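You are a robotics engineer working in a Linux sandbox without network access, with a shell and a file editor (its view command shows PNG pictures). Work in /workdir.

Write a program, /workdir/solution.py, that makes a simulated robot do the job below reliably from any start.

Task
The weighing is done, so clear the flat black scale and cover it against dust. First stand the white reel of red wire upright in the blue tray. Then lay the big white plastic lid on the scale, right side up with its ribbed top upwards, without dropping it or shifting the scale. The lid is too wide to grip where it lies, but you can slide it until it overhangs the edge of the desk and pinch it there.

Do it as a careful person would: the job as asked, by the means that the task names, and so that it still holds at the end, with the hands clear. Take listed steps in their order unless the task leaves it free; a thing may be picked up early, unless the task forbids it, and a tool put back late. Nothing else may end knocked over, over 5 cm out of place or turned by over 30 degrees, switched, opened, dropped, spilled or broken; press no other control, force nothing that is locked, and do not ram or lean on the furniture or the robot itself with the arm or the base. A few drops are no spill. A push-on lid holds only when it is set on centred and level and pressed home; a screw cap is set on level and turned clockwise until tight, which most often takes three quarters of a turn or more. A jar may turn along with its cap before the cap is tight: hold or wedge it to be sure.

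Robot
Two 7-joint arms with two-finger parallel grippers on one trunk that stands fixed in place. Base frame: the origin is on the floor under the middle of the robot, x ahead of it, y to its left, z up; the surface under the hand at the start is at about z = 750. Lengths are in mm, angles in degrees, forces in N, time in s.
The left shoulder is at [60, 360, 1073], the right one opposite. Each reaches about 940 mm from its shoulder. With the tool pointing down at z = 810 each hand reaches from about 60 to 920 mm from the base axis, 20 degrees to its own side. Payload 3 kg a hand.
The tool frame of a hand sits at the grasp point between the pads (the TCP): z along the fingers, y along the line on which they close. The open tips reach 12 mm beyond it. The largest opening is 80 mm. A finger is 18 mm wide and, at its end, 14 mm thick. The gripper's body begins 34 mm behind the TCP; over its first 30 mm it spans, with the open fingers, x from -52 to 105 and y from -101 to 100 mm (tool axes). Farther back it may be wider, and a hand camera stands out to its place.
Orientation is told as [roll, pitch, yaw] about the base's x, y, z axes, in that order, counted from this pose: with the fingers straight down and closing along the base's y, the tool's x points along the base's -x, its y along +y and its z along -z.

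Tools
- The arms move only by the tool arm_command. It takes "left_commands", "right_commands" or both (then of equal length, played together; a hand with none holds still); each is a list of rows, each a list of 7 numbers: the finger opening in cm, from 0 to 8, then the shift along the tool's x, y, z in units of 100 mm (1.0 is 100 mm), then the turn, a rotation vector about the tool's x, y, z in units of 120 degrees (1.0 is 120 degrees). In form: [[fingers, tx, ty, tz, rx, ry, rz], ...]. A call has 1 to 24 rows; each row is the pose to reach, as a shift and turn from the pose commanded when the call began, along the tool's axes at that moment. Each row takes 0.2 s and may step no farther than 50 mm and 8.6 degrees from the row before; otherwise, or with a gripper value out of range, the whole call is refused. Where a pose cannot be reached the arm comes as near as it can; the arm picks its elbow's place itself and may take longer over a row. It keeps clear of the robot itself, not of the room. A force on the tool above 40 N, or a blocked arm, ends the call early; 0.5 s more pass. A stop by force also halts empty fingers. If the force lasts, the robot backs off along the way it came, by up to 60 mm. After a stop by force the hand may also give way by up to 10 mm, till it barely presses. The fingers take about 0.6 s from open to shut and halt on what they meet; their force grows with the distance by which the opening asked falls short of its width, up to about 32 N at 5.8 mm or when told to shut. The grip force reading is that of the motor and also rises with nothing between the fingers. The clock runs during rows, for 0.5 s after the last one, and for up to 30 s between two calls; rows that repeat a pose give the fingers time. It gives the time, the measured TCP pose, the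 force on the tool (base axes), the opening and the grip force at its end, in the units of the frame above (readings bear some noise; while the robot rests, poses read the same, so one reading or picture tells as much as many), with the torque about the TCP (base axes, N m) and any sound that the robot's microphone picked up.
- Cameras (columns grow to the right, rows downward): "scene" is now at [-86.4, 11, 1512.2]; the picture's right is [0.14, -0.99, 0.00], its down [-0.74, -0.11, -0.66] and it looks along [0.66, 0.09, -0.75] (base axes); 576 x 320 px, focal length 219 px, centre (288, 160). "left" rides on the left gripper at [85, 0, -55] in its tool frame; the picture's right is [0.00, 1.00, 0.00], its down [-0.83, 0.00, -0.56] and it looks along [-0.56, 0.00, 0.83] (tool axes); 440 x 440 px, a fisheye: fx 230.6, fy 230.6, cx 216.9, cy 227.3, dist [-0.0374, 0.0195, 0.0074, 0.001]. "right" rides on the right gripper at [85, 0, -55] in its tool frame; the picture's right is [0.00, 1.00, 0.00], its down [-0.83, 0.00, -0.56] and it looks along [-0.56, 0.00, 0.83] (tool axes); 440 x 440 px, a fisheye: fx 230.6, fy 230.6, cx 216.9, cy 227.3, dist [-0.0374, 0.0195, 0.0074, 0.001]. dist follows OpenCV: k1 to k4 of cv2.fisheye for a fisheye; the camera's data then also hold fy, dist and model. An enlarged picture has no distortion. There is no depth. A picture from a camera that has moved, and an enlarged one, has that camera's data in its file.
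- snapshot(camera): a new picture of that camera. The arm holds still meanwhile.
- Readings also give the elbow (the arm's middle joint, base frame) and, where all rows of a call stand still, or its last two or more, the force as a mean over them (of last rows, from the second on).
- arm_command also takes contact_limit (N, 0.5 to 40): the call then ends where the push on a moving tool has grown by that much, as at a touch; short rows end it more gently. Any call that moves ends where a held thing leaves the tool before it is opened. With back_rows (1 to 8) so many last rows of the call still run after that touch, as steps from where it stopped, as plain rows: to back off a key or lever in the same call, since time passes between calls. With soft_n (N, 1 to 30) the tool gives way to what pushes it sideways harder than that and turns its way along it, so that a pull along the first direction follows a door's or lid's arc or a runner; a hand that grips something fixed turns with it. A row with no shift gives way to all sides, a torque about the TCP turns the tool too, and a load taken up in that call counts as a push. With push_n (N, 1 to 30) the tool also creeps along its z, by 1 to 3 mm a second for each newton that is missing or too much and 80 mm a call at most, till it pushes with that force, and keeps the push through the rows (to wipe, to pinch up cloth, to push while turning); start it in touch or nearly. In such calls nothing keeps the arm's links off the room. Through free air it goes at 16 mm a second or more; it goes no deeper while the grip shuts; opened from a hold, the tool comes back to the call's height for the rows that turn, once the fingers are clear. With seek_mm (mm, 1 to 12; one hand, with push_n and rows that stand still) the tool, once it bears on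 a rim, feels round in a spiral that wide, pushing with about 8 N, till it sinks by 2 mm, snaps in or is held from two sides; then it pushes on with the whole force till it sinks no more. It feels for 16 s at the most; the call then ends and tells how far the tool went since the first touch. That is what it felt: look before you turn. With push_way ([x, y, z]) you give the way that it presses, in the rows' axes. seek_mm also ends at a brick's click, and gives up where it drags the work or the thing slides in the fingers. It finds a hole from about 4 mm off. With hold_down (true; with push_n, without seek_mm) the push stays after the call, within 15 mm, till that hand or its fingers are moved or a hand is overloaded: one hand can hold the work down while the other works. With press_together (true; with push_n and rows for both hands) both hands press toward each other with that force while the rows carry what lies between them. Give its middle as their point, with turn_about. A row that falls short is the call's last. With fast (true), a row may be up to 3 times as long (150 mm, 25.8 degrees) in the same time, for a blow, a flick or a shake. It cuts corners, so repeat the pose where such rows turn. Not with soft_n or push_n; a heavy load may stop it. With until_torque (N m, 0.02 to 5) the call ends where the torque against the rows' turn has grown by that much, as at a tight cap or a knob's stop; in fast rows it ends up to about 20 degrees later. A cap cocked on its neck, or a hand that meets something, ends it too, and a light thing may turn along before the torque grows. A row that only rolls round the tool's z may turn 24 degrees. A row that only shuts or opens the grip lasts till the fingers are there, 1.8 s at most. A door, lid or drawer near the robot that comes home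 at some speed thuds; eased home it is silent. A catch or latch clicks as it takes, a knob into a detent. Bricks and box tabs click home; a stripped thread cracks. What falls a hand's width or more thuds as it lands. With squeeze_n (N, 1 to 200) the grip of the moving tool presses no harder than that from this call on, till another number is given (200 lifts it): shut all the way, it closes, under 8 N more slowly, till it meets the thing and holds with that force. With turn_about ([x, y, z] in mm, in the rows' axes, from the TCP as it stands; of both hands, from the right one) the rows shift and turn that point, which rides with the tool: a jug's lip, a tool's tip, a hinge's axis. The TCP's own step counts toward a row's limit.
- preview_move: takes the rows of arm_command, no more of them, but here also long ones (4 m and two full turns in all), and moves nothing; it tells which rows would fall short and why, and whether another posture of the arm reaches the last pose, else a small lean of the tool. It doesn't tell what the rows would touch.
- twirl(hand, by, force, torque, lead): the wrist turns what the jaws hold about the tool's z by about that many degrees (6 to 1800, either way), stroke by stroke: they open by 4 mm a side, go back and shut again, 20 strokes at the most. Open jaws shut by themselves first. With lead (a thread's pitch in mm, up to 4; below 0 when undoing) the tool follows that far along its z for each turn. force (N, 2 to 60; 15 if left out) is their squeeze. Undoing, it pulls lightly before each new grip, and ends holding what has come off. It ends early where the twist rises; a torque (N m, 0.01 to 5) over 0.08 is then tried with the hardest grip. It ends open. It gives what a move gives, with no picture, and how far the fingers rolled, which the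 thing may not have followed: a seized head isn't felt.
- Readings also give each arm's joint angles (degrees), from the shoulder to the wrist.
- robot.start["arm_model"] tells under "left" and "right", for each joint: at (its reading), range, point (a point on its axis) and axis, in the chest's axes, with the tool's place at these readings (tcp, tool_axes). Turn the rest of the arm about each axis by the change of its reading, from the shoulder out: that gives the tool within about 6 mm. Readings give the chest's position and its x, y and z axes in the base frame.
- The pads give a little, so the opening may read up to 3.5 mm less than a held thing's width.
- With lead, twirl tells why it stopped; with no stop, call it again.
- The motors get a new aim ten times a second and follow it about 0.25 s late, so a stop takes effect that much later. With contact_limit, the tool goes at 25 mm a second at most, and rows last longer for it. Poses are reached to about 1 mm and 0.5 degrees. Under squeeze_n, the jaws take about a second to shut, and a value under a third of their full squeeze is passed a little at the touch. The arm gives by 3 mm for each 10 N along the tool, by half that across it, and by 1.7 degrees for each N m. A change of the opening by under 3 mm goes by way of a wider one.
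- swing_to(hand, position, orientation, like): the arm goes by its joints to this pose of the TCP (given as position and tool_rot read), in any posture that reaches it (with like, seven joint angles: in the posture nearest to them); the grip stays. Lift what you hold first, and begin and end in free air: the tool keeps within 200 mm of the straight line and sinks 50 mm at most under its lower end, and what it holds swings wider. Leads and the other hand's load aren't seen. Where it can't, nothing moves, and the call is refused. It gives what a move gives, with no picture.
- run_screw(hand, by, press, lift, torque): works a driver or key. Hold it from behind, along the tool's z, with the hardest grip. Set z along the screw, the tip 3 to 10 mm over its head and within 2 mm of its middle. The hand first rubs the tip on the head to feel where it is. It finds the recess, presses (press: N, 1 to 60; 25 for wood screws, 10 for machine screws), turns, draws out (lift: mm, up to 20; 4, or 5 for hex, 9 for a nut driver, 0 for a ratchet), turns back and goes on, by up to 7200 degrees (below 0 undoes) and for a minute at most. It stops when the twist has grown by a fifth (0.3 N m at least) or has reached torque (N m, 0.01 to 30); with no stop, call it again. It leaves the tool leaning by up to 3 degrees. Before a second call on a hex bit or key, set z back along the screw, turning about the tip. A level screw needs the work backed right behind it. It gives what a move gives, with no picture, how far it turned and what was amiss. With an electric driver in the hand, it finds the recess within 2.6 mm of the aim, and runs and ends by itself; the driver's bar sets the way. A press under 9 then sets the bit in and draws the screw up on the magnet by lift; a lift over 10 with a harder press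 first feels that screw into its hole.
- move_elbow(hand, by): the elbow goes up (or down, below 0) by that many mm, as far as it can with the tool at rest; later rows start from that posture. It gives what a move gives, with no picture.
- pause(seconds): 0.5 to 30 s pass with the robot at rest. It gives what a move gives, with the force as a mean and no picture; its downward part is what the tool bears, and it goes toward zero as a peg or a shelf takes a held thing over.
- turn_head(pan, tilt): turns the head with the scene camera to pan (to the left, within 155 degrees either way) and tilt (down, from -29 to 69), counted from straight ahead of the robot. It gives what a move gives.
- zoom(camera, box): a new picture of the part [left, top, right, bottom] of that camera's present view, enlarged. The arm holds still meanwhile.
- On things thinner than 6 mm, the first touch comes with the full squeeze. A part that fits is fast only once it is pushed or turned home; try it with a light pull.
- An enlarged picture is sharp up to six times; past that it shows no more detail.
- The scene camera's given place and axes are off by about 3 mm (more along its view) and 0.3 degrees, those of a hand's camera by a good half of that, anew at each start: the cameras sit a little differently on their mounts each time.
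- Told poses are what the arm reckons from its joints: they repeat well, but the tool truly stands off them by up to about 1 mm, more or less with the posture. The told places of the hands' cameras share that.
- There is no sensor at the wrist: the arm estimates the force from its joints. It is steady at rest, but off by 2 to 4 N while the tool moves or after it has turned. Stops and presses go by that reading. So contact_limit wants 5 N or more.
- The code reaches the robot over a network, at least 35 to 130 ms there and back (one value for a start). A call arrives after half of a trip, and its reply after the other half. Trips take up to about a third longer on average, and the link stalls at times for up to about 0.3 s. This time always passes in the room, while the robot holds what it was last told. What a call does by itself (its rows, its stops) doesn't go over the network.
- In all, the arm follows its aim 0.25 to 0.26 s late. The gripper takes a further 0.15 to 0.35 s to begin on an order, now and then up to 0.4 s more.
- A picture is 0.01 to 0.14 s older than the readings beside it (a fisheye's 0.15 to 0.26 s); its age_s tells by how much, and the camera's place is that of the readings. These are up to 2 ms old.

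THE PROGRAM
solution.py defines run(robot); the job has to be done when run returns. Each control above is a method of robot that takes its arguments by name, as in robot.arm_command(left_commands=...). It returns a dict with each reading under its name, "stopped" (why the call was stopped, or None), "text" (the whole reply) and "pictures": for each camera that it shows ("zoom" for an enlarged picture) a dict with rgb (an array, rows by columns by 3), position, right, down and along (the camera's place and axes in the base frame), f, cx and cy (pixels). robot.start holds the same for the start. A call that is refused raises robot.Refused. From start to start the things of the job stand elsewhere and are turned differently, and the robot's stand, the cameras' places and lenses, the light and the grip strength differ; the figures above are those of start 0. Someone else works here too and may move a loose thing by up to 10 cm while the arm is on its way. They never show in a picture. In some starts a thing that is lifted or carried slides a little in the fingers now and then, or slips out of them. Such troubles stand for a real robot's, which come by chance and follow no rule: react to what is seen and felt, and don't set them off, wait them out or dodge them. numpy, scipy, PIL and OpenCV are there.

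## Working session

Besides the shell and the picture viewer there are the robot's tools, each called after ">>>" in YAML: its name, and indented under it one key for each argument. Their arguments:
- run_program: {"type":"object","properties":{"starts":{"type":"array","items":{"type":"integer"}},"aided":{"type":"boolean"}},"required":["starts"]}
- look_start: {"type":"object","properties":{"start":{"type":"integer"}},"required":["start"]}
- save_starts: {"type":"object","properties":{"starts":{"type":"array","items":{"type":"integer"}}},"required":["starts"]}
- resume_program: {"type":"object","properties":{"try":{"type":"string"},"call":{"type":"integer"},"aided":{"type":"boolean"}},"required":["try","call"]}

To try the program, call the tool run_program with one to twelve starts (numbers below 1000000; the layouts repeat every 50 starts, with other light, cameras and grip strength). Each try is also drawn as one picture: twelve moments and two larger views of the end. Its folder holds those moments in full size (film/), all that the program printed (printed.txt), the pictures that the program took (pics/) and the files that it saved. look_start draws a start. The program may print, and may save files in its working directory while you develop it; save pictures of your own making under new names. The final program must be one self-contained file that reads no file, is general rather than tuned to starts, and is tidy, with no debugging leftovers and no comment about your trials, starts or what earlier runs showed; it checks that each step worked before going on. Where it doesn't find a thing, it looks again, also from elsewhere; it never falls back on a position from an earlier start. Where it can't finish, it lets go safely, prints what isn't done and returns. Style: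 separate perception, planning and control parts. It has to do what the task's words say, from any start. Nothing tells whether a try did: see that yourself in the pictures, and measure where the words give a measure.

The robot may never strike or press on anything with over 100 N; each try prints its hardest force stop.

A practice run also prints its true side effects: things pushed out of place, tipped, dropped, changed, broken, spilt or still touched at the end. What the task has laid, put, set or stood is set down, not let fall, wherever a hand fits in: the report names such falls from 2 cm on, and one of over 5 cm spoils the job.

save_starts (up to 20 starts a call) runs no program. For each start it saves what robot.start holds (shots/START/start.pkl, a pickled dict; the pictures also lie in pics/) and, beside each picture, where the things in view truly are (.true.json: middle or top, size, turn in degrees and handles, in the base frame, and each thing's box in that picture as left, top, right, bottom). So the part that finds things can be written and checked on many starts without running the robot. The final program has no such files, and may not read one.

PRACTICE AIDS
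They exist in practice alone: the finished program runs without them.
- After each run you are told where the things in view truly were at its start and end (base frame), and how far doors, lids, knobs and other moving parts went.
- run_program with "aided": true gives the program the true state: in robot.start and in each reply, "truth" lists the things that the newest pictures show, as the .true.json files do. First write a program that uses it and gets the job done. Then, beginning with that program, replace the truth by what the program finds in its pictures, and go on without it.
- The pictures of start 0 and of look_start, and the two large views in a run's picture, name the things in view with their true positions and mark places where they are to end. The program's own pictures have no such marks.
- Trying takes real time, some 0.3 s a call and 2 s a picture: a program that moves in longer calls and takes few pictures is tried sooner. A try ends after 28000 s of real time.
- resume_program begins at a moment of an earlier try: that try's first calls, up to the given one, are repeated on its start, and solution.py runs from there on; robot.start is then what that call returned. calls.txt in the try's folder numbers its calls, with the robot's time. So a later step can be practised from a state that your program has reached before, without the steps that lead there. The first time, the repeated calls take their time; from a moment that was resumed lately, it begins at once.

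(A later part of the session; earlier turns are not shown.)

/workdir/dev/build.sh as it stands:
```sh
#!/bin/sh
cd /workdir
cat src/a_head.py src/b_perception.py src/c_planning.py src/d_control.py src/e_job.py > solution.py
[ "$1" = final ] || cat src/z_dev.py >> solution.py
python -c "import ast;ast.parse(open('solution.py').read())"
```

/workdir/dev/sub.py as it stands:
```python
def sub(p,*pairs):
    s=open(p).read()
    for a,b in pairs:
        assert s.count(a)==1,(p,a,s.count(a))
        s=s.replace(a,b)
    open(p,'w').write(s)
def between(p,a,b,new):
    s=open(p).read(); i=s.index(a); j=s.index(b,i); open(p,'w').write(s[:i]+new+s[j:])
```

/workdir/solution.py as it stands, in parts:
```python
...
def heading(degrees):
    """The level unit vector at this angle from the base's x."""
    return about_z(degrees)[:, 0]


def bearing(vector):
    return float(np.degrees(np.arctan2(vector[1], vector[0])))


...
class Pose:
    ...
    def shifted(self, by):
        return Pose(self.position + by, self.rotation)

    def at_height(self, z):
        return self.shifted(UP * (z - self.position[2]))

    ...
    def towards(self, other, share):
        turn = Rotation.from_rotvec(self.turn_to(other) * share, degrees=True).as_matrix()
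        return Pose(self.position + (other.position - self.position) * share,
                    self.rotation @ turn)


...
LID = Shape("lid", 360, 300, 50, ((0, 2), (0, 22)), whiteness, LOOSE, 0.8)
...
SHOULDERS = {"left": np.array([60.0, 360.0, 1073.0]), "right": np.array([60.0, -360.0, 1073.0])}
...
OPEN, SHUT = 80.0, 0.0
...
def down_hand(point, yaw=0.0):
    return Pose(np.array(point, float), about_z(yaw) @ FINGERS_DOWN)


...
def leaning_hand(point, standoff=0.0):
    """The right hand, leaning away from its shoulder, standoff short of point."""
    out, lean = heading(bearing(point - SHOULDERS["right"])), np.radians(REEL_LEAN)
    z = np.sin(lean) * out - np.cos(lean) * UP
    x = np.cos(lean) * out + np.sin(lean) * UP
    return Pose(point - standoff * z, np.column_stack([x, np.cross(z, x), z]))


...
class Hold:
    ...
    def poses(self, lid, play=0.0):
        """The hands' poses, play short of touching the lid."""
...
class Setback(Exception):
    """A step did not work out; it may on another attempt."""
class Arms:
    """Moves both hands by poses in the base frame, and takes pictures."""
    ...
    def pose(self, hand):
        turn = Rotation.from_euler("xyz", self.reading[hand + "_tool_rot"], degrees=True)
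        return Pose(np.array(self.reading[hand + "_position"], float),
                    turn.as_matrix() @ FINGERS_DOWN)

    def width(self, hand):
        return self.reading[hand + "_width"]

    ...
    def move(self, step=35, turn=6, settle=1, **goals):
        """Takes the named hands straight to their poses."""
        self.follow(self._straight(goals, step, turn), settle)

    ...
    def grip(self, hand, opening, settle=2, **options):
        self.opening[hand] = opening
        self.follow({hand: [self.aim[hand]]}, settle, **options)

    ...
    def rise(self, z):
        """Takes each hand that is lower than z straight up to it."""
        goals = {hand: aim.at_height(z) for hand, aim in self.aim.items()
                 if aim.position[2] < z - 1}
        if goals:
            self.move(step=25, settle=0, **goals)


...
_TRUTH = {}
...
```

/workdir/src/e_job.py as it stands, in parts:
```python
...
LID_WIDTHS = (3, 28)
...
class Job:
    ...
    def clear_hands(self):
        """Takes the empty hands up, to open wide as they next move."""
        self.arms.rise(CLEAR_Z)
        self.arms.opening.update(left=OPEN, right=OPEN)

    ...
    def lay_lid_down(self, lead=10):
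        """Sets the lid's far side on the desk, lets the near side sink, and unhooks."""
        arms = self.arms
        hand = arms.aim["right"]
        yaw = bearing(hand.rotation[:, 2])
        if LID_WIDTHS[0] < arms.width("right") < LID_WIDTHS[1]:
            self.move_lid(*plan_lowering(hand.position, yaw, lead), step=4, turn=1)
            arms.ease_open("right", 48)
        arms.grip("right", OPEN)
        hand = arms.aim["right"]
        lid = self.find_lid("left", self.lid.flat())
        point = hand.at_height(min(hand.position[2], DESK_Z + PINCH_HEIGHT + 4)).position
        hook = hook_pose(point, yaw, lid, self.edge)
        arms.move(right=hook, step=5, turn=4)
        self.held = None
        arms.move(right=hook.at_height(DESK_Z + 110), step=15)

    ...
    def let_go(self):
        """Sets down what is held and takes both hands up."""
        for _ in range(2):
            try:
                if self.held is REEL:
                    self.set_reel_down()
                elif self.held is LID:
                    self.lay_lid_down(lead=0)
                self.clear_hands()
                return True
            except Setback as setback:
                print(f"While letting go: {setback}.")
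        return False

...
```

>>> run_program:
  starts: [103,104,106,107,109,112,115,126]

```text
start 103: the program ran to its end; ended at 217 s after 120 calls; force stops 0; side effects: none; picture: runs/042_start103/film.png
truly, at the start (base frame, mm): red wire reel middle [610.0, 202.0, 791.0], turned -90.0 degrees; blue board tray top [890.0, -50.0, 752.0], turned -90.0 degrees; box lid middle [607.0, -246.0, 762.0], turned -86.0 degrees; parts scale middle [610.0, 220.0, 759.0], turned 180.0 degrees; parts scale tare button middle [555.0, 306.0, 769.0], slid to -0.0 (shut 0.0, open 2.0); pliers middle [743.0, 468.0, 758.0], turned -84.0 degrees
truly, at the end (base frame, mm): red wire reel middle [891.0, -49.0, 775.0], turned -115.0 degrees; blue board tray top [890.0, -50.0, 752.0], turned -90.0 degrees; box lid middle [605.0, 191.0, 764.0], turned -90.0 degrees; blue board tray middle [890.0, -50.0, 761.0], turned -90.0 degrees; supply lead plug middle [820.0, 115.0, 753.0], turned -90.0 degrees; driver power lead middle [1021.0, -58.0, 752.0]; number 4 gate lead middle [1023.0, -60.0, 752.0]; number 2 gate lead middle [1033.0, -59.0, 753.0]; number 3 gate lead middle [1038.0, -54.0, 753.0]; number 1 gate lead middle [1042.0, -50.0, 752.0]; 4A gate lead plug middle [1047.0, -153.0, 753.0], turned -110.0 degrees; red plug middle [1056.0, -13.0, 753.0], turned 122.0 degrees; green plug middle [991.0, -260.0, 753.0], turned -53.0 degrees; 2A gate lead plug middle [1063.0, -128.0, 753.0], turned 52.0 degrees; driver board middle [1040.0, -205.0, 760.0], turned 91.0 degrees; 3A gate lead plug middle [1060.0, -147.0, 753.0], turned -133.0 degrees
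truly, parts that move: parts scale tare button slides from 0 (shut) to 2 (open) mm: -0 at the start, -0 to 0.1 on the way, 0.1 at the end; bench supply voltage knob turns from 0 (shut) to 270 (open) degrees: 0 at the start, 0 to 0 on the way, 0 at the end; bench supply current limit knob turns from 0 (shut) to 270 (open) degrees: 135 at the start, 135 to 135 on the way, 135 at the end; bench supply power button slides from 0 (shut) to 2 (open) mm: -0 at the start, -0 to -0 on the way, -0 at the end; kit tester function knob turns from 0 (shut) to 270 (open) degrees: 0 at the start, 0 to 0 on the way, 0 at the end; pulse rate knob turns from 0 (shut) to 270 (open) degrees: 0 at the start, 0 to 0 on the way, 0 at the end
Done: the reel stands in the tray and the lid covers the scale.

start 104: the program ran to its end; ended at 210 s after 114 calls; force stops 0; side effects: none; picture: runs/042_start104/film.png
truly, at the start (base frame, mm): red wire reel middle [510.0, 152.0, 791.0], turned -90.0 degrees; blue board tray top [790.0, -100.0, 752.0], turned -90.0 degrees; box lid middle [479.0, -161.0, 762.0], turned -102.0 degrees; parts scale middle [510.0, 170.0, 759.0], turned 180.0 degrees; parts scale tare button middle [455.0, 256.0, 769.0], slid to -0.0 (shut 0.0, open 2.0); blue board tray middle [790.0, -100.0, 761.0], turned -90.0 degrees; pliers middle [643.0, 418.0, 758.0], turned -84.0 degrees; bench supply current limit knob middle [846.0, 245.0, 812.0], turned to 135.0 degrees (shut 0.0, open 270.0); bench supply voltage knob middle [846.0, 196.0, 812.0], turned to 0.0 degrees (shut 0.0, open 270.0); driver board middle [940.0, -255.0, 760.0], turned 91.0 degrees; supply lead plug middle [720.0, 65.0, 753.0], turned -90.0 degrees; kit tester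 function knob middle [871.0, 329.0, 808.0], turned to 0.0 degrees (shut 0.0, open 270.0); number 4 gate lead middle [923.0, -110.0, 752.0]; driver power lead middle [921.0, -108.0, 752.0]; cross screwdriver middle [795.0, 380.0, 765.0], turned -86.0 degrees; number 2 gate lead middle [933.0, -109.0, 753.0]
truly, at the end (base frame, mm): red wire reel middle [795.0, -99.0, 775.0], turned -120.0 degrees; blue board tray top [790.0, -100.0, 752.0], turned -90.0 degrees; box lid middle [508.0, 144.0, 764.0], turned -90.0 degrees; blue board tray middle [790.0, -100.0, 761.0], turned -90.0 degrees; supply lead plug middle [720.0, 65.0, 753.0], turned -90.0 degrees; driver power lead middle [921.0, -108.0, 752.0]; number 4 gate lead middle [923.0, -110.0, 752.0]; number 2 gate lead middle [933.0, -109.0, 753.0]; number 3 gate lead middle [938.0, -104.0, 753.0]; number 1 gate lead middle [942.0, -100.0, 752.0]; 4A gate lead plug middle [947.0, -202.0, 753.0], turned -110.0 degrees; red plug middle [956.0, -63.0, 753.0], turned 122.0 degrees; green plug middle [891.0, -310.0, 753.0], turned -53.0 degrees; 2A gate lead plug middle [963.0, -178.0, 753.0], turned 52.0 degrees; driver board middle [940.0, -255.0, 760.0], turned 91.0 degrees; 3A gate lead plug middle [960.0, -197.0, 753.0], turned -133.0 degrees
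truly, parts that move: parts scale tare button slides from 0 (shut) to 2 (open) mm: -0 at the start, -0 to 0.2 on the way, 0.2 at the end; bench supply current limit knob turns from 0 (shut) to 270 (open) degrees: 135 at the start, 135 to 135 on the way, 135 at the end; bench supply voltage knob turns from 0 (shut) to 270 (open) degrees: 0 at the start, 0 to 0 on the way, 0 at the end; kit tester function knob turns from 0 (shut) to 270 (open) degrees: 0 at the start, 0 to 0 on the way, 0 at the end; bench supply power button slides from 0 (shut) to 2 (open) mm: -0 at the start, -0 to -0 on the way, -0 at the end
Done: the reel stands in the tray and the lid covers the scale.

start 106: the program ran to its end; ended at 215 s after 121 calls; force stops 0; side effects: none; picture: runs/042_start106/film.png
truly, at the start (base frame, mm): red wire reel middle [510.0, 202.0, 791.0], turned -90.0 degrees; blue board tray top [790.0, -50.0, 752.0], turned -90.0 degrees; box lid middle [501.0, -249.0, 762.0], turned -102.0 degrees; parts scale middle [510.0, 220.0, 759.0], turned 180.0 degrees; parts scale tare button middle [455.0, 306.0, 769.0], slid to -0.0 (shut 0.0, open 2.0); blue board tray middle [790.0, -50.0, 761.0], turned -90.0 degrees; pliers middle [643.0, 468.0, 758.0], turned -84.0 degrees; bench supply current limit knob middle [846.0, 295.0, 812.0], turned to 135.0 degrees (shut 0.0, open 270.0); bench supply voltage knob middle [846.0, 246.0, 812.0], turned to 0.0 degrees (shut 0.0, open 270.0)
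truly, at the end (base frame, mm): red wire reel middle [790.0, -49.0, 775.0], turned -118.0 degrees; blue board tray top [790.0, -50.0, 752.0], turned -90.0 degrees; box lid middle [509.0, 193.0, 764.0], turned -90.0 degrees; blue board tray middle [790.0, -50.0, 761.0], turned -90.0 degrees; supply lead plug middle [720.0, 115.0, 753.0], turned -90.0 degrees; driver power lead middle [921.0, -58.0, 752.0]; number 4 gate lead middle [923.0, -60.0, 752.0]; number 2 gate lead middle [933.0, -59.0, 753.0]; number 3 gate lead middle [938.0, -54.0, 753.0]; number 1 gate lead middle [942.0, -50.0, 752.0]; 4A gate lead plug middle [947.0, -152.0, 753.0], turned -110.0 degrees; green plug middle [891.0, -260.0, 753.0], turned -53.0 degrees; red plug middle [956.0, -13.0, 753.0], turned 122.0 degrees; 2A gate lead plug middle [963.0, -128.0, 753.0], turned 52.0 degrees; driver board middle [940.0, -205.0, 760.0], turned 91.0 degrees; 3A gate lead plug middle [960.0, -147.0, 753.0], turned -133.0 degrees
truly, parts that move: parts scale tare button slides from 0 (shut) to 2 (open) mm: -0 at the start, -0 to 0.1 on the way, 0.1 at the end; bench supply current limit knob turns from 0 (shut) to 270 (open) degrees: 135 at the start, 135 to 135 on the way, 135 at the end; bench supply voltage knob turns from 0 (shut) to 270 (open) degrees: 0 at the start, 0 to 0 on the way, 0 at the end; bench supply power button slides from 0 (shut) to 2 (open) mm: -0 at the start, -0 to -0 on the way, -0 at the end; kit tester function knob turns from 0 (shut) to 270 (open) degrees: 0 at the start, 0 to 0 on the way, 0 at the end; pulse rate knob turns from 0 (shut) to 270 (open) degrees: 0 at the start, 0 to 0 on the way, 0 at the end; pulse width knob turns from 0 (shut) to 270 (open) degrees: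 0 at the start, 0 to 0 on the way, 0 at the end
Done: the reel stands in the tray and the lid covers the scale.

start 107: the program ran to its end; ended at 261 s after 134 calls; force stops 0; side effects: none; picture: runs/042_start107/film.png
truly, at the start (base frame, mm): red wire reel middle [610.0, 202.0, 791.0], turned -90.0 degrees; blue board tray top [890.0, -50.0, 752.0], turned -90.0 degrees; box lid middle [627.0, -238.0, 762.0], turned 5.0 degrees; parts scale middle [610.0, 220.0, 759.0], turned -180.0 degrees; parts scale tare button middle [555.0, 306.0, 769.0], slid to -0.0 (shut 0.0, open 2.0)
truly, at the end (base frame, mm): red wire reel middle [890.0, -47.0, 775.0], turned -117.0 degrees; blue board tray top [890.0, -50.0, 752.0], turned -90.0 degrees; box lid middle [605.0, 191.0, 764.0], turned -90.0 degrees; blue board tray middle [890.0, -50.0, 761.0], turned -90.0 degrees; supply lead plug middle [820.0, 115.0, 753.0], turned -90.0 degrees; driver power lead middle [1021.0, -58.0, 752.0]; number 4 gate lead middle [1023.0, -60.0, 752.0]; number 2 gate lead middle [1033.0, -59.0, 753.0]; number 3 gate lead middle [1038.0, -54.0, 753.0]; number 1 gate lead middle [1042.0, -50.0, 752.0]; 4A gate lead plug middle [1047.0, -152.0, 753.0], turned -110.0 degrees; red plug middle [1056.0, -13.0, 753.0], turned 122.0 degrees; green plug middle [991.0, -260.0, 753.0], turned -53.0 degrees; 2A gate lead plug middle [1063.0, -127.0, 753.0], turned 52.0 degrees; 3A gate lead plug middle [1060.0, -147.0, 753.0], turned -133.0 degrees; driver board middle [1040.0, -205.0, 760.0], turned 92.0 degrees
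truly, parts that move: parts scale tare button slides from 0 (shut) to 2 (open) mm: -0 at the start, -0 to 0.1 on the way, 0.1 at the end; bench supply voltage knob turns from 0 (shut) to 270 (open) degrees: 0 at the start, 0 to 0 on the way, 0 at the end; bench supply current limit knob turns from 0 (shut) to 270 (open) degrees: 135 at the start, 135 to 135 on the way, 135 at the end; bench supply power button slides from 0 (shut) to 2 (open) mm: -0 at the start, -0 to -0 on the way, -0 at the end; kit tester function knob turns from 0 (shut) to 270 (open) degrees: 0 at the start, 0 to 0 on the way, 0 at the end
! 92 grip<ease_open<lay_lid_down  right hand out of reach, approached as far as the arm can: row 1 (row 1: the arm can't take that pose from this posture; short by 0.0 mm and 3.0 degrees)
Done: the reel stands in the tray and the lid covers the scale.

start 109: the program ran to its end; ended at 222 s after 117 calls; force stops 0; side effects: none; picture: runs/042_start109/film.png
truly, at the start (base frame, mm): red wire reel middle [610.0, 252.0, 791.0], turned -90.0 degrees; blue board tray top [890.0, 0.0, 752.0], turned -90.0 degrees; box lid middle [611.0, -119.0, 762.0], turned 95.0 degrees; parts scale middle [610.0, 270.0, 759.0], turned 180.0 degrees; parts scale tare button middle [555.0, 356.0, 769.0], slid to -0.0 (shut 0.0, open 2.0); pliers middle [743.0, 518.0, 758.0], turned -84.0 degrees
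truly, at the end (base frame, mm): red wire reel middle [880.0, -4.0, 775.0], turned -115.0 degrees; blue board tray top [890.0, 0.0, 752.0], turned -90.0 degrees; box lid middle [607.0, 242.0, 764.0], turned 91.0 degrees; blue board tray middle [890.0, 0.0, 761.0], turned -90.0 degrees; supply lead plug middle [820.0, 165.0, 753.0], turned -90.0 degrees; driver power lead middle [1021.0, -8.0, 752.0]; number 4 gate lead middle [1023.0, -10.0, 752.0]; number 2 gate lead middle [1033.0, -9.0, 753.0]; number 3 gate lead middle [1038.0, -4.0, 753.0]; number 1 gate lead middle [1042.0, 0.0, 752.0]; 4A gate lead plug middle [1047.0, -103.0, 753.0], turned -110.0 degrees; green plug middle [991.0, -210.0, 753.0], turned -53.0 degrees; driver board middle [1040.0, -155.0, 760.0], turned 91.0 degrees; 2A gate lead plug middle [1063.0, -78.0, 753.0], turned 52.0 degrees; 3A gate lead plug middle [1060.0, -97.0, 753.0], turned -133.0 degrees; red plug middle [1056.0, 37.0, 753.0], turned 122.0 degrees
truly, parts that move: parts scale tare button slides from 0 (shut) to 2 (open) mm: -0 at the start, -0 to 0.1 on the way, 0.1 at the end; bench supply voltage knob turns from 0 (shut) to 270 (open) degrees: 0 at the start, 0 to 0 on the way, 0 at the end; bench supply current limit knob turns from 0 (shut) to 270 (open) degrees: 135 at the start, 135 to 135 on the way, 135 at the end; kit tester function knob turns from 0 (shut) to 270 (open) degrees: 0 at the start, 0 to 0 on the way, 0 at the end; bench supply power button slides from 0 (shut) to 2 (open) mm: -0 at the start, -0 to -0 on the way, -0 at the end
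! 75 grip<ease_open<lay_lid_down  right hand out of reach, approached as far as the arm can: row 1 (row 1: the arm can't take that pose from this posture; short by 0.0 mm and 3.0 degrees)
Done: the reel stands in the tray and the lid covers the scale.

start 112: the program ran to its end; ended at 217 s after 114 calls; force stops 0; side effects: none; picture: runs/042_start112/film.png
truly, at the start (base frame, mm): red wire reel middle [510.0, 252.0, 791.0], turned -90.0 degrees; blue board tray top [790.0, 0.0, 752.0], turned -90.0 degrees; box lid middle [521.0, -71.0, 762.0], turned 92.0 degrees; parts scale middle [510.0, 270.0, 759.0], turned 180.0 degrees; parts scale tare button middle [455.0, 356.0, 769.0], slid to -0.0 (shut 0.0, open 2.0); pliers middle [643.0, 518.0, 758.0], turned -84.0 degrees; blue board tray middle [790.0, 0.0, 761.0], turned -90.0 degrees; supply lead plug middle [720.0, 165.0, 753.0], turned -90.0 degrees; bench supply current limit knob middle [846.0, 345.0, 812.0], turned to 135.0 degrees (shut 0.0, open 270.0); driver board middle [940.0, -155.0, 760.0], turned 91.0 degrees; bench supply voltage knob middle [846.0, 296.0, 812.0], turned to 0.0 degrees (shut 0.0, open 270.0); cross screwdriver middle [795.0, 480.0, 765.0], turned -86.0 degrees; gate transformer board middle [957.0, -271.0, 764.0], turned 85.0 degrees; number 4 gate lead middle [923.0, -10.0, 752.0]; kit tester function knob middle [871.0, 429.0, 808.0], turned to 0.0 degrees (shut 0.0, open 270.0); number 2 gate lead middle [933.0, -9.0, 753.0]
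truly, at the end (base frame, mm): red wire reel middle [789.0, 3.0, 775.0], turned -117.0 degrees; blue board tray top [790.0, 0.0, 752.0], turned -90.0 degrees; box lid middle [510.0, 241.0, 764.0], turned 90.0 degrees; blue board tray middle [790.0, 0.0, 761.0], turned -90.0 degrees; supply lead plug middle [720.0, 165.0, 753.0], turned -90.0 degrees; driver power lead middle [921.0, -8.0, 752.0]; number 4 gate lead middle [923.0, -10.0, 752.0]; number 2 gate lead middle [933.0, -9.0, 753.0]; number 3 gate lead middle [938.0, -4.0, 753.0]; number 1 gate lead middle [942.0, 0.0, 752.0]; 4A gate lead plug middle [947.0, -102.0, 753.0], turned -110.0 degrees; green plug middle [891.0, -210.0, 753.0], turned -53.0 degrees; driver board middle [940.0, -155.0, 760.0], turned 91.0 degrees; 2A gate lead plug middle [963.0, -78.0, 753.0], turned 52.0 degrees; red plug middle [956.0, 37.0, 753.0], turned 122.0 degrees; 3A gate lead plug middle [960.0, -97.0, 753.0], turned -133.0 degrees
truly, parts that move: parts scale tare button slides from 0 (shut) to 2 (open) mm: -0 at the start, -0 to 0.2 on the way, 0.2 at the end; bench supply current limit knob turns from 0 (shut) to 270 (open) degrees: 135 at the start, 135 to 135 on the way, 135 at the end; bench supply voltage knob turns from 0 (shut) to 270 (open) degrees: 0 at the start, 0 to 0 on the way, 0 at the end; kit tester function knob turns from 0 (shut) to 270 (open) degrees: 0 at the start, 0 to 0 on the way, 0 at the end; bench supply power button slides from 0 (shut) to 2 (open) mm: -0 at the start, -0 to -0 on the way, -0 at the end
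Done: the reel stands in the tray and the lid covers the scale.

start 115: the program ran to its end; ended at 243 s after 136 calls; force stops 0; side effects: none; picture: runs/042_start115/film.png
truly, at the start (base frame, mm): red wire reel middle [560.0, 202.0, 791.0], turned -90.0 degrees; blue board tray top [840.0, -50.0, 752.0], turned -90.0 degrees; box lid middle [559.0, -203.0, 762.0], turned 170.0 degrees; parts scale middle [560.0, 220.0, 759.0], turned 180.0 degrees; parts scale tare button middle [505.0, 306.0, 769.0], slid to -0.0 (shut 0.0, open 2.0); pliers middle [693.0, 468.0, 758.0], turned -84.0 degrees; bench supply voltage knob middle [896.0, 246.0, 812.0], turned to 0.0 degrees (shut 0.0, open 270.0); bench supply current limit knob middle [896.0, 295.0, 812.0], turned to 135.0 degrees (shut 0.0, open 270.0); cross screwdriver middle [845.0, 430.0, 765.0], turned -86.0 degrees; kit tester function knob middle [921.0, 379.0, 808.0], turned to 0.0 degrees (shut 0.0, open 270.0); black supply lead middle [887.0, 172.0, 752.0]; red supply lead middle [894.0, 166.0, 752.0]; blue board tray middle [840.0, -50.0, 761.0], turned -90.0 degrees; bench supply middle [973.0, 270.0, 815.0], turned -90.0 degrees; practice board middle [760.0, 610.0, 753.0], turned -82.0 degrees; kit tester middle [990.0, 430.0, 800.0], turned -90.0 degrees
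truly, at the end (base frame, mm): red wire reel middle [840.0, -49.0, 775.0], turned -116.0 degrees; blue board tray top [840.0, -50.0, 752.0], turned -90.0 degrees; box lid middle [559.0, 192.0, 764.0], turned 90.0 degrees; blue board tray middle [840.0, -50.0, 761.0], turned -90.0 degrees; supply lead plug middle [770.0, 115.0, 753.0], turned -90.0 degrees; driver power lead middle [971.0, -58.0, 752.0]; number 4 gate lead middle [973.0, -60.0, 752.0]; number 2 gate lead middle [983.0, -59.0, 753.0]; number 3 gate lead middle [988.0, -54.0, 753.0]; number 1 gate lead middle [992.0, -50.0, 752.0]; 4A gate lead plug middle [997.0, -152.0, 753.0], turned -110.0 degrees; red plug middle [1006.0, -13.0, 753.0], turned 122.0 degrees; green plug middle [941.0, -260.0, 753.0], turned -53.0 degrees; 2A gate lead plug middle [1013.0, -128.0, 753.0], turned 52.0 degrees; driver board middle [990.0, -205.0, 760.0], turned 91.0 degrees; 3A gate lead plug middle [1010.0, -147.0, 753.0], turned -133.0 degrees
truly, parts that move: parts scale tare button slides from 0 (shut) to 2 (open) mm: -0 at the start, -0 to 0.2 on the way, 0.2 at the end; bench supply voltage knob turns from 0 (shut) to 270 (open) degrees: 0 at the start, 0 to 0 on the way, 0 at the end; bench supply current limit knob turns from 0 (shut) to 270 (open) degrees: 135 at the start, 135 to 135 on the way, 135 at the end; kit tester function knob turns from 0 (shut) to 270 (open) degrees: 0 at the start, 0 to 0 on the way, 0 at the end; bench supply power button slides from 0 (shut) to 2 (open) mm: -0 at the start, -0 to -0 on the way, -0 at the end
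Done: the reel stands in the tray and the lid covers the scale.

start 126: the program ran to its end; ended at 213 s after 116 calls; force stops 0; side effects: none; picture: runs/042_start126/film.png
truly, at the start (base frame, mm): red wire reel middle [610.0, 202.0, 791.0], turned -90.0 degrees; blue board tray top [890.0, -50.0, 752.0], turned -90.0 degrees; box lid middle [610.0, -139.0, 762.0], turned -73.0 degrees; parts scale middle [610.0, 220.0, 759.0], turned -180.0 degrees; parts scale tare button middle [555.0, 306.0, 769.0], slid to -0.0 (shut 0.0, open 2.0); pliers middle [743.0, 468.0, 758.0], turned -84.0 degrees; bench supply current limit knob middle [946.0, 295.0, 812.0], turned to 135.0 degrees (shut 0.0, open 270.0); bench supply voltage knob middle [946.0, 246.0, 812.0], turned to 0.0 degrees (shut 0.0, open 270.0); cross screwdriver middle [895.0, 430.0, 765.0], turned -86.0 degrees; kit tester function knob middle [971.0, 379.0, 808.0], turned to 0.0 degrees (shut 0.0, open 270.0); black supply lead middle [937.0, 172.0, 752.0]; red supply lead middle [944.0, 166.0, 752.0]; bench supply middle [1022.0, 270.0, 815.0], turned -90.0 degrees
truly, at the end (base frame, mm): red wire reel middle [891.0, -50.0, 775.0], turned -115.0 degrees; blue board tray top [890.0, -50.0, 752.0], turned -90.0 degrees; box lid middle [604.0, 191.0, 764.0], turned -90.0 degrees; blue board tray middle [890.0, -50.0, 761.0], turned -90.0 degrees; supply lead plug middle [820.0, 115.0, 753.0], turned -90.0 degrees; driver power lead middle [1021.0, -58.0, 752.0]; number 4 gate lead middle [1023.0, -60.0, 752.0]; number 2 gate lead middle [1033.0, -59.0, 753.0]; number 3 gate lead middle [1038.0, -54.0, 753.0]; number 1 gate lead middle [1042.0, -50.0, 752.0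]; 4A gate lead plug middle [1047.0, -152.0, 753.0], turned -110.0 degrees; red plug middle [1056.0, -13.0, 753.0], turned 122.0 degrees; green plug middle [991.0, -260.0, 753.0], turned -53.0 degrees; 2A gate lead plug middle [1063.0, -127.0, 753.0], turned 52.0 degrees; driver board middle [1040.0, -205.0, 760.0], turned 92.0 degrees; 3A gate lead plug middle [1060.0, -147.0, 753.0], turned -133.0 degrees
truly, parts that move: parts scale tare button slides from 0 (shut) to 2 (open) mm: -0 at the start, -0 to 0.2 on the way, 0.2 at the end; bench supply current limit knob turns from 0 (shut) to 270 (open) degrees: 135 at the start, 135 to 135 on the way, 135 at the end; bench supply voltage knob turns from 0 (shut) to 270 (open) degrees: 0 at the start, 0 to 0 on the way, 0 at the end; kit tester function knob turns from 0 (shut) to 270 (open) degrees: 0 at the start, 0 to 0 on the way, 0 at the end; bench supply power button slides from 0 (shut) to 2 (open) mm: -0 at the start, -0 to -0 on the way, -0 at the end
! 74 grip<ease_open<lay_lid_down  right hand out of reach, approached as far as the arm can: row 1 (row 1: the arm can't take that pose from this posture; short by 0.0 mm and 3.0 degrees)
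Done: the reel stands in the tray and the lid covers the scale.
```

```bash
cd /workdir; cat > /tmp/ed.py <<'EOF'
exec(open('dev/sub.py').read())
sub('src/e_job.py',
 ('''                elif self.held is LID:
                    self.lay_lid_down(lead=0)
                self.clear_hands()
''', '''                elif self.held is LID and self.arms.width("right") > LID_WIDTHS[0]:
                    self.lay_lid_down(lead=0)
                self.held = None
                self.clear_hands()
'''),
 ('''        if LID_WIDTHS[0] < arms.width("right") < LID_WIDTHS[1]:
            self.move_lid(*plan_lowering''', '''        if arms.width("right") < LID_WIDTHS[1]:
            self.move_lid(*plan_lowering'''))
EOF
python /tmp/ed.py
cat > dev/e8.py <<'EOF'


# staged drops, development only
import os
_k = int(open('/tmp/count').read()) if os.path.exists('/tmp/count') else 0
open('/tmp/count', 'w').write(str(_k + 1))
_PLAN = [('lid', 0.15), ('lid', 0.45), ('lid', 0.7), ('lid', 0.95), ('reel', 0.5), ('reel', 1.0)]
_what, _share = _PLAN[_k % len(_PLAN)]
_done = []
_ml, _mr = Job.move_lid, Job.move_reel
def move_lid(self, *poses, step, turn=2):
    a = self.arms
    if _what == 'lid' and not _done and step == 18:
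        _done.append(1)
        _ml(self, a.aim['right'].towards(poses[0], _share), step=step)
        h = a.aim['right']
        a.grip('right', 50)
        a.move(right=h.shifted(-45 * heading(bearing(h.rotation[:, 2]))), step=15)
        a.grip('right', SHUT)
        a.move(right=h)
        print('staged lid drop at', _share)
        raise Setback('staged drop')
    return _ml(self, *poses, step=step, turn=turn)
def move_reel(self, position, step):
    a = self.arms
    if _what == 'reel' and step == 25:
        _done.append(1)
        if len(_done) == (1 if _share < 1 else 2):
            _mr(self, position, step)
            h = a.aim['right']
            a.grip('right', OPEN)
            a.move(right=leaning_hand(h.position, 60), step=20)
            a.grip('right', SHUT)
            print('staged reel drop at', _share)
            raise Setback('staged drop')
    return _mr(self, position, step)
Job.move_lid, Job.move_reel = move_lid, move_reel
_run2 = run
def run(robot):
    _run2(robot)
    a = Arms(robot); a.reading = robot.pause(seconds=0.5); a.aim = {h: a.pose(h) for h in SHOULDERS}
    s = _TRUTH['parts scale']['centre']
    p = down_hand([s[0], s[1] + 200, 900], 90)
    a.move(left=p); a.move(left=p.at_height(775), step=15)
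    print('scale now', [(t['centre'], t.get('yaw')) for t in robot.snapshot(camera='left').get('truth') or [] if t['name'] == 'parts scale'])
    a.rise(900)
EOF
dev/build.sh; cat dev/e8.py >> solution.py; rm -f /tmp/count
```

```text
(no output)
```

>>> run_program:
  starts: [151,152,155,153,154,156]
  aided: true

```text
start 151: the program ran to its end; ended at 291 s after 173 calls; force stops 0; side effects: none; picture: runs/043_start151/film.png
truly, at the start (base frame, mm): red wire reel middle [510.0, 202.0, 791.0], turned -90.0 degrees; blue board tray top [790.0, -50.0, 752.0], turned -90.0 degrees; box lid middle [486.0, -180.0, 762.0], turned 76.0 degrees; parts scale middle [510.0, 220.0, 759.0], turned 180.0 degrees; parts scale tare button middle [455.0, 306.0, 769.0], slid to -0.0 (shut 0.0, open 2.0); pliers middle [643.0, 468.0, 758.0], turned -84.0 degrees; bench supply current limit knob middle [846.0, 295.0, 812.0], turned to 135.0 degrees (shut 0.0, open 270.0); bench supply voltage knob middle [846.0, 246.0, 812.0], turned to 0.0 degrees (shut 0.0, open 270.0); cross screwdriver middle [795.0, 430.0, 765.0], turned -86.0 degrees; blue board tray middle [790.0, -50.0, 761.0], turned -90.0 degrees
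truly, at the end (base frame, mm): red wire reel middle [794.0, -55.0, 775.0], turned -119.0 degrees; blue board tray top [790.0, -50.0, 752.0], turned -90.0 degrees; box lid middle [517.0, 185.0, 764.0], turned 94.0 degrees; blue board tray middle [790.0, -50.0, 761.0], turned -90.0 degrees; pliers middle [643.0, 468.0, 758.0], turned -84.0 degrees; supply lead plug middle [720.0, 115.0, 753.0], turned -90.0 degrees; driver power lead middle [921.0, -58.0, 752.0]; number 4 gate lead middle [923.0, -60.0, 752.0]; number 2 gate lead middle [933.0, -59.0, 753.0]; number 3 gate lead middle [938.0, -54.0, 753.0]; number 1 gate lead middle [942.0, -50.0, 752.0]; 4A gate lead plug middle [947.0, -152.0, 753.0], turned -110.0 degrees; green plug middle [891.0, -260.0, 753.0], turned -53.0 degrees; driver board middle [940.0, -205.0, 760.0], turned 91.0 degrees; red plug middle [956.0, -13.0, 753.0], turned 122.0 degrees; 2A gate lead plug middle [963.0, -128.0, 753.0], turned 52.0 degrees
truly, parts that move: parts scale tare button slides from 0 (shut) to 2 (open) mm: -0 at the start, -0 to 0.2 on the way, 0.2 at the end; bench supply current limit knob turns from 0 (shut) to 270 (open) degrees: 135 at the start, 135 to 135 on the way, 135 at the end; bench supply voltage knob turns from 0 (shut) to 270 (open) degrees: 0 at the start, 0 to 0 on the way, 0 at the end; bench supply power button slides from 0 (shut) to 2 (open) mm: -0 at the start, -0 to -0 on the way, -0 at the end; kit tester function knob turns from 0 (shut) to 270 (open) degrees: 0 at the start, 0 to 0 on the way, 0 at the end; pulse rate knob turns from 0 (shut) to 270 (open) degrees: 0 at the start, 0 to 0 on the way, 0 at the end
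staged reel drop at 0.5
Setback: staged drop.
Setback: the fingers did not get round the reel.
Done: the reel stands in the tray and the lid covers the scale.
scale now [([517.0, 213.0, 759.0], -176.0)]

start 152: the program ran to its end; ended at 318 s after 183 calls; force stops 0; side effects: none; picture: runs/043_start152/film.png
truly, at the start (base frame, mm): red wire reel middle [560.0, 202.0, 791.0], turned -90.0 degrees; blue board tray top [840.0, -50.0, 752.0], turned -90.0 degrees; box lid middle [570.0, -186.0, 762.0], turned 95.0 degrees; parts scale middle [560.0, 220.0, 759.0], turned -180.0 degrees; parts scale tare button middle [505.0, 306.0, 769.0], slid to -0.0 (shut 0.0, open 2.0); blue board tray middle [840.0, -50.0, 761.0], turned -90.0 degrees; pliers middle [693.0, 468.0, 758.0], turned -84.0 degrees
truly, at the end (base frame, mm): red wire reel middle [840.0, -48.0, 775.0], turned -116.0 degrees; blue board tray top [840.0, -50.0, 752.0], turned -90.0 degrees; box lid middle [555.0, 194.0, 764.0], turned 90.0 degrees; blue board tray middle [840.0, -50.0, 761.0], turned -90.0 degrees; pliers middle [693.0, 468.0, 758.0], turned -84.0 degrees; supply lead plug middle [770.0, 115.0, 753.0], turned -90.0 degrees; driver power lead middle [971.0, -58.0, 752.0]; number 4 gate lead middle [973.0, -60.0, 752.0]; number 2 gate lead middle [983.0, -59.0, 753.0]; number 3 gate lead middle [988.0, -54.0, 753.0]; number 1 gate lead middle [992.0, -50.0, 752.0]; 4A gate lead plug middle [997.0, -152.0, 753.0], turned -110.0 degrees; red plug middle [1006.0, -13.0, 753.0], turned 122.0 degrees; green plug middle [941.0, -260.0, 753.0], turned -53.0 degrees; 2A gate lead plug middle [1013.0, -127.0, 753.0], turned 52.0 degrees; driver board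 middle [990.0, -205.0, 760.0], turned 92.0 degrees
truly, parts that move: parts scale tare button slides from 0 (shut) to 2 (open) mm: -0 at the start, -0 to 0.2 on the way, 0.2 at the end; bench supply voltage knob turns from 0 (shut) to 270 (open) degrees: 0 at the start, 0 to 0 on the way, 0 at the end; bench supply current limit knob turns from 0 (shut) to 270 (open) degrees: 135 at the start, 135 to 135 on the way, 135 at the end; bench supply power button slides from 0 (shut) to 2 (open) mm: -0 at the start, -0 to -0 on the way, -0 at the end; kit tester function knob turns from 0 (shut) to 270 (open) degrees: 0 at the start, 0 to 0 on the way, 0 at the end
staged lid drop at 0.15
Setback: staged drop.
Done: the reel stands in the tray and the lid covers the scale.
scale now [([560.0, 220.0, 759.0], -180.0)]

start 155: the program ran to its end; ended at 297 s after 172 calls; force stops 0; side effects: none; picture: runs/043_start155/film.png
truly, at the start (base frame, mm): red wire reel middle [560.0, 252.0, 791.0], turned -90.0 degrees; blue board tray top [840.0, 0.0, 752.0], turned -90.0 degrees; box lid middle [539.0, -115.0, 762.0], turned 73.0 degrees; parts scale middle [560.0, 270.0, 759.0], turned 180.0 degrees; parts scale tare button middle [505.0, 356.0, 769.0], slid to -0.0 (shut 0.0, open 2.0); pliers middle [693.0, 518.0, 758.0], turned -84.0 degrees; cross screwdriver middle [845.0, 480.0, 765.0], turned -86.0 degrees; bench supply current limit knob middle [896.0, 345.0, 812.0], turned to 135.0 degrees (shut 0.0, open 270.0); bench supply voltage knob middle [896.0, 296.0, 812.0], turned to 0.0 degrees (shut 0.0, open 270.0); practice board middle [760.0, 660.0, 753.0], turned -82.0 degrees; kit tester function knob middle [921.0, 429.0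, 808.0], turned to 0.0 degrees (shut 0.0, open 270.0); blue board tray middle [840.0, 0.0, 761.0], turned -90.0 degrees
truly, at the end (base frame, mm): red wire reel middle [846.0, 0.0, 775.0], turned -115.0 degrees; blue board tray top [840.0, 0.0, 752.0], turned -90.0 degrees; box lid middle [560.0, 239.0, 764.0], turned 90.0 degrees; blue board tray middle [840.0, 0.0, 761.0], turned -90.0 degrees; pliers middle [693.0, 518.0, 758.0], turned -84.0 degrees; supply lead plug middle [770.0, 165.0, 753.0], turned -90.0 degrees; driver power lead middle [971.0, -8.0, 752.0]; number 4 gate lead middle [973.0, -10.0, 752.0]; number 2 gate lead middle [983.0, -9.0, 753.0]; number 3 gate lead middle [988.0, -4.0, 753.0]; number 1 gate lead middle [992.0, 0.0, 752.0]; 4A gate lead plug middle [997.0, -102.0, 753.0], turned -110.0 degrees; green plug middle [941.0, -210.0, 753.0], turned -53.0 degrees; driver board middle [990.0, -155.0, 760.0], turned 91.0 degrees; red plug middle [1006.0, 37.0, 753.0], turned 122.0 degrees; 2A gate lead plug middle [1013.0, -78.0, 753.0], turned 52.0 degrees
truly, parts that move: parts scale tare button slides from 0 (shut) to 2 (open) mm: -0 at the start, -0 to 0.1 on the way, 0.1 at the end; bench supply current limit knob turns from 0 (shut) to 270 (open) degrees: 135 at the start, 135 to 135 on the way, 135 at the end; bench supply voltage knob turns from 0 (shut) to 270 (open) degrees: 0 at the start, 0 to 0 on the way, 0 at the end; kit tester function knob turns from 0 (shut) to 270 (open) degrees: 0 at the start, 0 to 0 on the way, 0 at the end; bench supply power button slides from 0 (shut) to 2 (open) mm: -0 at the start, -0 to -0 on the way, -0 at the end; pulse rate knob turns from 0 (shut) to 270 (open) degrees: 0 at the start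, 0 to 0 on the way, 0 at the end
staged lid drop at 0.7
Setback: staged drop.
Done: the reel stands in the tray and the lid covers the scale.
scale now [([550.0, 270.0, 759.0], 174.0)]

start 153: the program ran to its end; ended at 231 s after 128 calls; force stops 0; side effects: none; picture: runs/043_start153/film.png
truly, at the start (base frame, mm): red wire reel middle [610.0, 202.0, 791.0], turned -90.0 degrees; blue board tray top [890.0, -50.0, 752.0], turned -90.0 degrees; box lid middle [607.0, -246.0, 762.0], turned -86.0 degrees; parts scale middle [610.0, 220.0, 759.0], turned 180.0 degrees; parts scale tare button middle [555.0, 306.0, 769.0], slid to -0.0 (shut 0.0, open 2.0); pliers middle [743.0, 468.0, 758.0], turned -84.0 degrees; blue board tray middle [890.0, -50.0, 761.0], turned -90.0 degrees; bench supply current limit knob middle [946.0, 295.0, 812.0], turned to 135.0 degrees (shut 0.0, open 270.0); bench supply voltage knob middle [946.0, 246.0, 812.0], turned to 0.0 degrees (shut 0.0, open 270.0); cross screwdriver middle [895.0, 430.0, 765.0], turned -86.0 degrees
truly, at the end (base frame, mm): red wire reel middle [889.0, -51.0, 775.0], turned -116.0 degrees; blue board tray top [890.0, -50.0, 752.0], turned -90.0 degrees; box lid middle [603.0, 194.0, 764.0], turned -90.0 degrees; blue board tray middle [890.0, -50.0, 761.0], turned -90.0 degrees; pliers middle [743.0, 468.0, 758.0], turned -84.0 degrees; supply lead plug middle [820.0, 115.0, 753.0], turned -90.0 degrees; driver power lead middle [1021.0, -58.0, 752.0]; number 4 gate lead middle [1023.0, -60.0, 752.0]; number 2 gate lead middle [1033.0, -59.0, 753.0]; number 3 gate lead middle [1038.0, -54.0, 753.0]; number 1 gate lead middle [1042.0, -50.0, 752.0]; 4A gate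 lead plug middle [1047.0, -153.0, 753.0], turned -110.0 degrees; red plug middle [1056.0, -13.0, 753.0], turned 122.0 degrees; green plug middle [991.0, -260.0, 753.0], turned -53.0 degrees; 2A gate lead plug middle [1063.0, -128.0, 753.0], turned 52.0 degrees; driver board middle [1040.0, -205.0, 760.0], turned 91.0 degrees
truly, parts that move: parts scale tare button slides from 0 (shut) to 2 (open) mm: -0 at the start, -0 to -0 on the way, 0 at the end; bench supply current limit knob turns from 0 (shut) to 270 (open) degrees: 135 at the start, 135 to 135 on the way, 135 at the end; bench supply voltage knob turns from 0 (shut) to 270 (open) degrees: 0 at the start, 0 to 0 on the way, 0 at the end; bench supply power button slides from 0 (shut) to 2 (open) mm: -0 at the start, -0 to -0 on the way, -0 at the end; kit tester function knob turns from 0 (shut) to 270 (open) degrees: 0 at the start, 0 to 0 on the way, 0 at the end; pulse rate knob turns from 0 (shut) to 270 (open) degrees: 0 at the start, 0 to 0 on the way, 0 at the end
staged lid drop at 0.95
Setback: staged drop.
Done: the reel stands in the tray and the lid covers the scale.
scale now [([581.0, 216.0, 759.0], 180.0)]

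start 154: the program ran to its end; ended at 552 s after 410 calls; force stops 0; side effects: white box lid is still touched; picture: runs/043_start154/film.png
truly, at the start (base frame, mm): red wire reel middle [510.0, 152.0, 791.0], turned -90.0 degrees; blue board tray top [790.0, -100.0, 752.0], turned -90.0 degrees; box lid middle [479.0, -161.0, 762.0], turned -102.0 degrees; parts scale middle [510.0, 170.0, 759.0], turned 180.0 degrees; parts scale tare button middle [455.0, 256.0, 769.0], slid to -0.0 (shut 0.0, open 2.0); pliers middle [643.0, 418.0, 758.0], turned -84.0 degrees; bench supply current limit knob middle [846.0, 245.0, 812.0], turned to 135.0 degrees (shut 0.0, open 270.0); bench supply voltage knob middle [846.0, 196.0, 812.0], turned to 0.0 degrees (shut 0.0, open 270.0); cross screwdriver middle [795.0, 380.0, 765.0], turned -86.0 degrees; blue board tray middle [790.0, -100.0, 761.0], turned -90.0 degrees; kit tester function knob middle [871.0, 329.0, 808.0], turned to 0.0 degrees (shut 0.0, open 270.0); black supply lead middle [837.0, 122.0, 752.0]; bench supply middle [923.0, 220.0, 815.0], turned -90.0 degrees; red supply lead middle [844.0, 116.0, 752.0]; practice board middle [710.0, 560.0, 753.0], turned -82.0 degrees; kit tester middle [940.0, 380.0, 800.0], turned -90.0 degrees
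truly, at the end (base frame, mm): red wire reel middle [789.0, -98.0, 775.0], turned -118.0 degrees; blue board tray top [790.0, -100.0, 752.0], turned -90.0 degrees; box lid middle [400.0, -36.0, 817.0], turned -98.0 degrees; parts scale middle [509.0, 170.0, 759.0], turned 179.0 degrees; parts scale tare button middle [455.0, 257.0, 769.0], slid to -0.0 (shut 0.0, open 2.0); pliers middle [643.0, 418.0, 758.0], turned -84.0 degrees; small resistor middle [740.0, 509.0, 752.0], turned -55.0 degrees; practice board middle [710.0, 560.0, 753.0], turned -82.0 degrees; cross screwdriver middle [795.0, 380.0, 765.0], turned -86.0 degrees; bench supply current limit knob middle [846.0, 245.0, 812.0], turned to 135.0 degrees (shut 0.0, open 270.0); kit tester function knob middle [871.0, 329.0, 808.0], turned to 0.0 degrees (shut 0.0, open 270.0); bench supply power button middle [852.0, 255.0, 772.0], slid to -0.0 (shut 0.0, open 2.0); bench supply voltage knob middle [846.0, 196.0, 812.0], turned to 0.0 degrees (shut 0.0, open 270.0); kit tester power button middle [877.0, 442.0, 776.0], slid to -0.0 (shut 0.0, open 2.0); black supply lead middle [837.0, 122.0, 752.0]; kit tester middle [940.0, 380.0, 800.0], turned -90.0 degrees
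truly, parts that move: parts scale tare button slides from 0 (shut) to 2 (open) mm: -0 at the start, -0 to -0 on the way, -0 at the end; bench supply current limit knob turns from 0 (shut) to 270 (open) degrees: 135 at the start, 135 to 135 on the way, 135 at the end; bench supply voltage knob turns from 0 (shut) to 270 (open) degrees: 0 at the start, 0 to 0 on the way, 0 at the end; kit tester function knob turns from 0 (shut) to 270 (open) degrees: 0 at the start, 0 to 0 on the way, 0 at the end; bench supply power button slides from 0 (shut) to 2 (open) mm: -0 at the start, -0 to -0 on the way, -0 at the end; tone generator pitch knob turns from 0 (shut) to 270 (open) degrees: 0 at the start, 0 to 0 on the way, 0 at the end; kit tester power button slides from 0 (shut) to 2 (open) mm: -0 at the start, -0 to -0 on the way, -0 at the end
Setback: the lid did not slide to the desk's edge.
Setback: the lid did not slide to the desk's edge.
! 397 move<move_lid<carry_lid  right hand out of reach, approached as far as the arm can: row 4 (row 4: the arm would meet the robot's body; short by 6.0 mm and 0.0 degrees)
Setback: a hand fell short of its pose.
! 401 move<lay_lid_down<let_go  right hand out of reach, approached as far as the arm can: row 5 (row 5: the arm would meet the robot's body; short by 5.0 mm and 3.0 degrees)
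While letting go: a hand fell short of its pose.
! 405 move<lay_lid_down<let_go  right hand out of reach, approached as far as the arm can: row 1 (row 1: the arm would meet the robot's body; short by 5.0 mm and 2.0 degrees)
While letting go: a hand fell short of its pose.
Not done: lay the lid on the scale; see that the reel still stands in the tray.
scale now [([509.0, 170.0, 759.0], 179.0)]

start 156: the program ran to its end; ended at 224 s after 126 calls; force stops 0; side effects: none; picture: runs/043_start156/film.png
truly, at the start (base frame, mm): red wire reel middle [510.0, 202.0, 791.0], turned -90.0 degrees; blue board tray top [790.0, -50.0, 752.0], turned -90.0 degrees; box lid middle [501.0, -249.0, 762.0], turned -102.0 degrees; parts scale middle [510.0, 220.0, 759.0], turned 180.0 degrees; parts scale tare button middle [455.0, 306.0, 769.0], slid to -0.0 (shut 0.0, open 2.0); blue board tray middle [790.0, -50.0, 761.0], turned -90.0 degrees; bench supply voltage knob middle [846.0, 246.0, 812.0], turned to 0.0 degrees (shut 0.0, open 270.0); pliers middle [643.0, 468.0, 758.0], turned -84.0 degrees
truly, at the end (base frame, mm): red wire reel middle [767.0, -62.0, 775.0], turned -139.0 degrees; blue board tray top [785.0, -53.0, 752.0], turned -90.0 degrees; box lid middle [512.0, 192.0, 764.0], turned -89.0 degrees; blue board tray middle [785.0, -53.0, 761.0], turned -90.0 degrees; pliers middle [643.0, 468.0, 758.0], turned -84.0 degrees; supply lead plug middle [720.0, 115.0, 753.0], turned -90.0 degrees; driver power lead middle [921.0, -58.0, 752.0]; number 4 gate lead middle [923.0, -60.0, 752.0]; number 2 gate lead middle [933.0, -59.0, 753.0]; number 3 gate lead middle [938.0, -54.0, 753.0]; number 1 gate lead middle [942.0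, -50.0, 752.0]; green plug middle [891.0, -260.0, 753.0], turned -53.0 degrees; 4A gate lead plug middle [947.0, -152.0, 753.0], turned -110.0 degrees; small resistor middle [740.0, 559.0, 752.0], turned -55.0 degrees; driver board middle [940.0, -205.0, 760.0], turned 91.0 degrees; practice board middle [710.0, 610.0, 753.0], turned -82.0 degrees
truly, parts that move: parts scale tare button slides from 0 (shut) to 2 (open) mm: -0 at the start, -0 to 0.2 on the way, 0.2 at the end; bench supply voltage knob turns from 0 (shut) to 270 (open) degrees: 0 at the start, 0 to 0 on the way, 0 at the end; bench supply current limit knob turns from 0 (shut) to 270 (open) degrees: 135 at the start, 135 to 135 on the way, 135 at the end; bench supply power button slides from 0 (shut) to 2 (open) mm: -0 at the start, -0 to -0 on the way, -0 at the end; kit tester function knob turns from 0 (shut) to 270 (open) degrees: 0 at the start, 0 to 0 on the way, 0 at the end; pulse rate knob turns from 0 (shut) to 270 (open) degrees: 0 at the start, 0 to 0 on the way, 0 at the end; pulse width knob turns from 0 (shut) to 270 (open) degrees: 0 at the start, 0 to 0 on the way, 0 at the end
staged reel drop at 1.0
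Setback: staged drop.
Done: the reel stands in the tray and the lid covers the scale.
scale now [([510.0, 220.0, 759.0], 180.0)]
```

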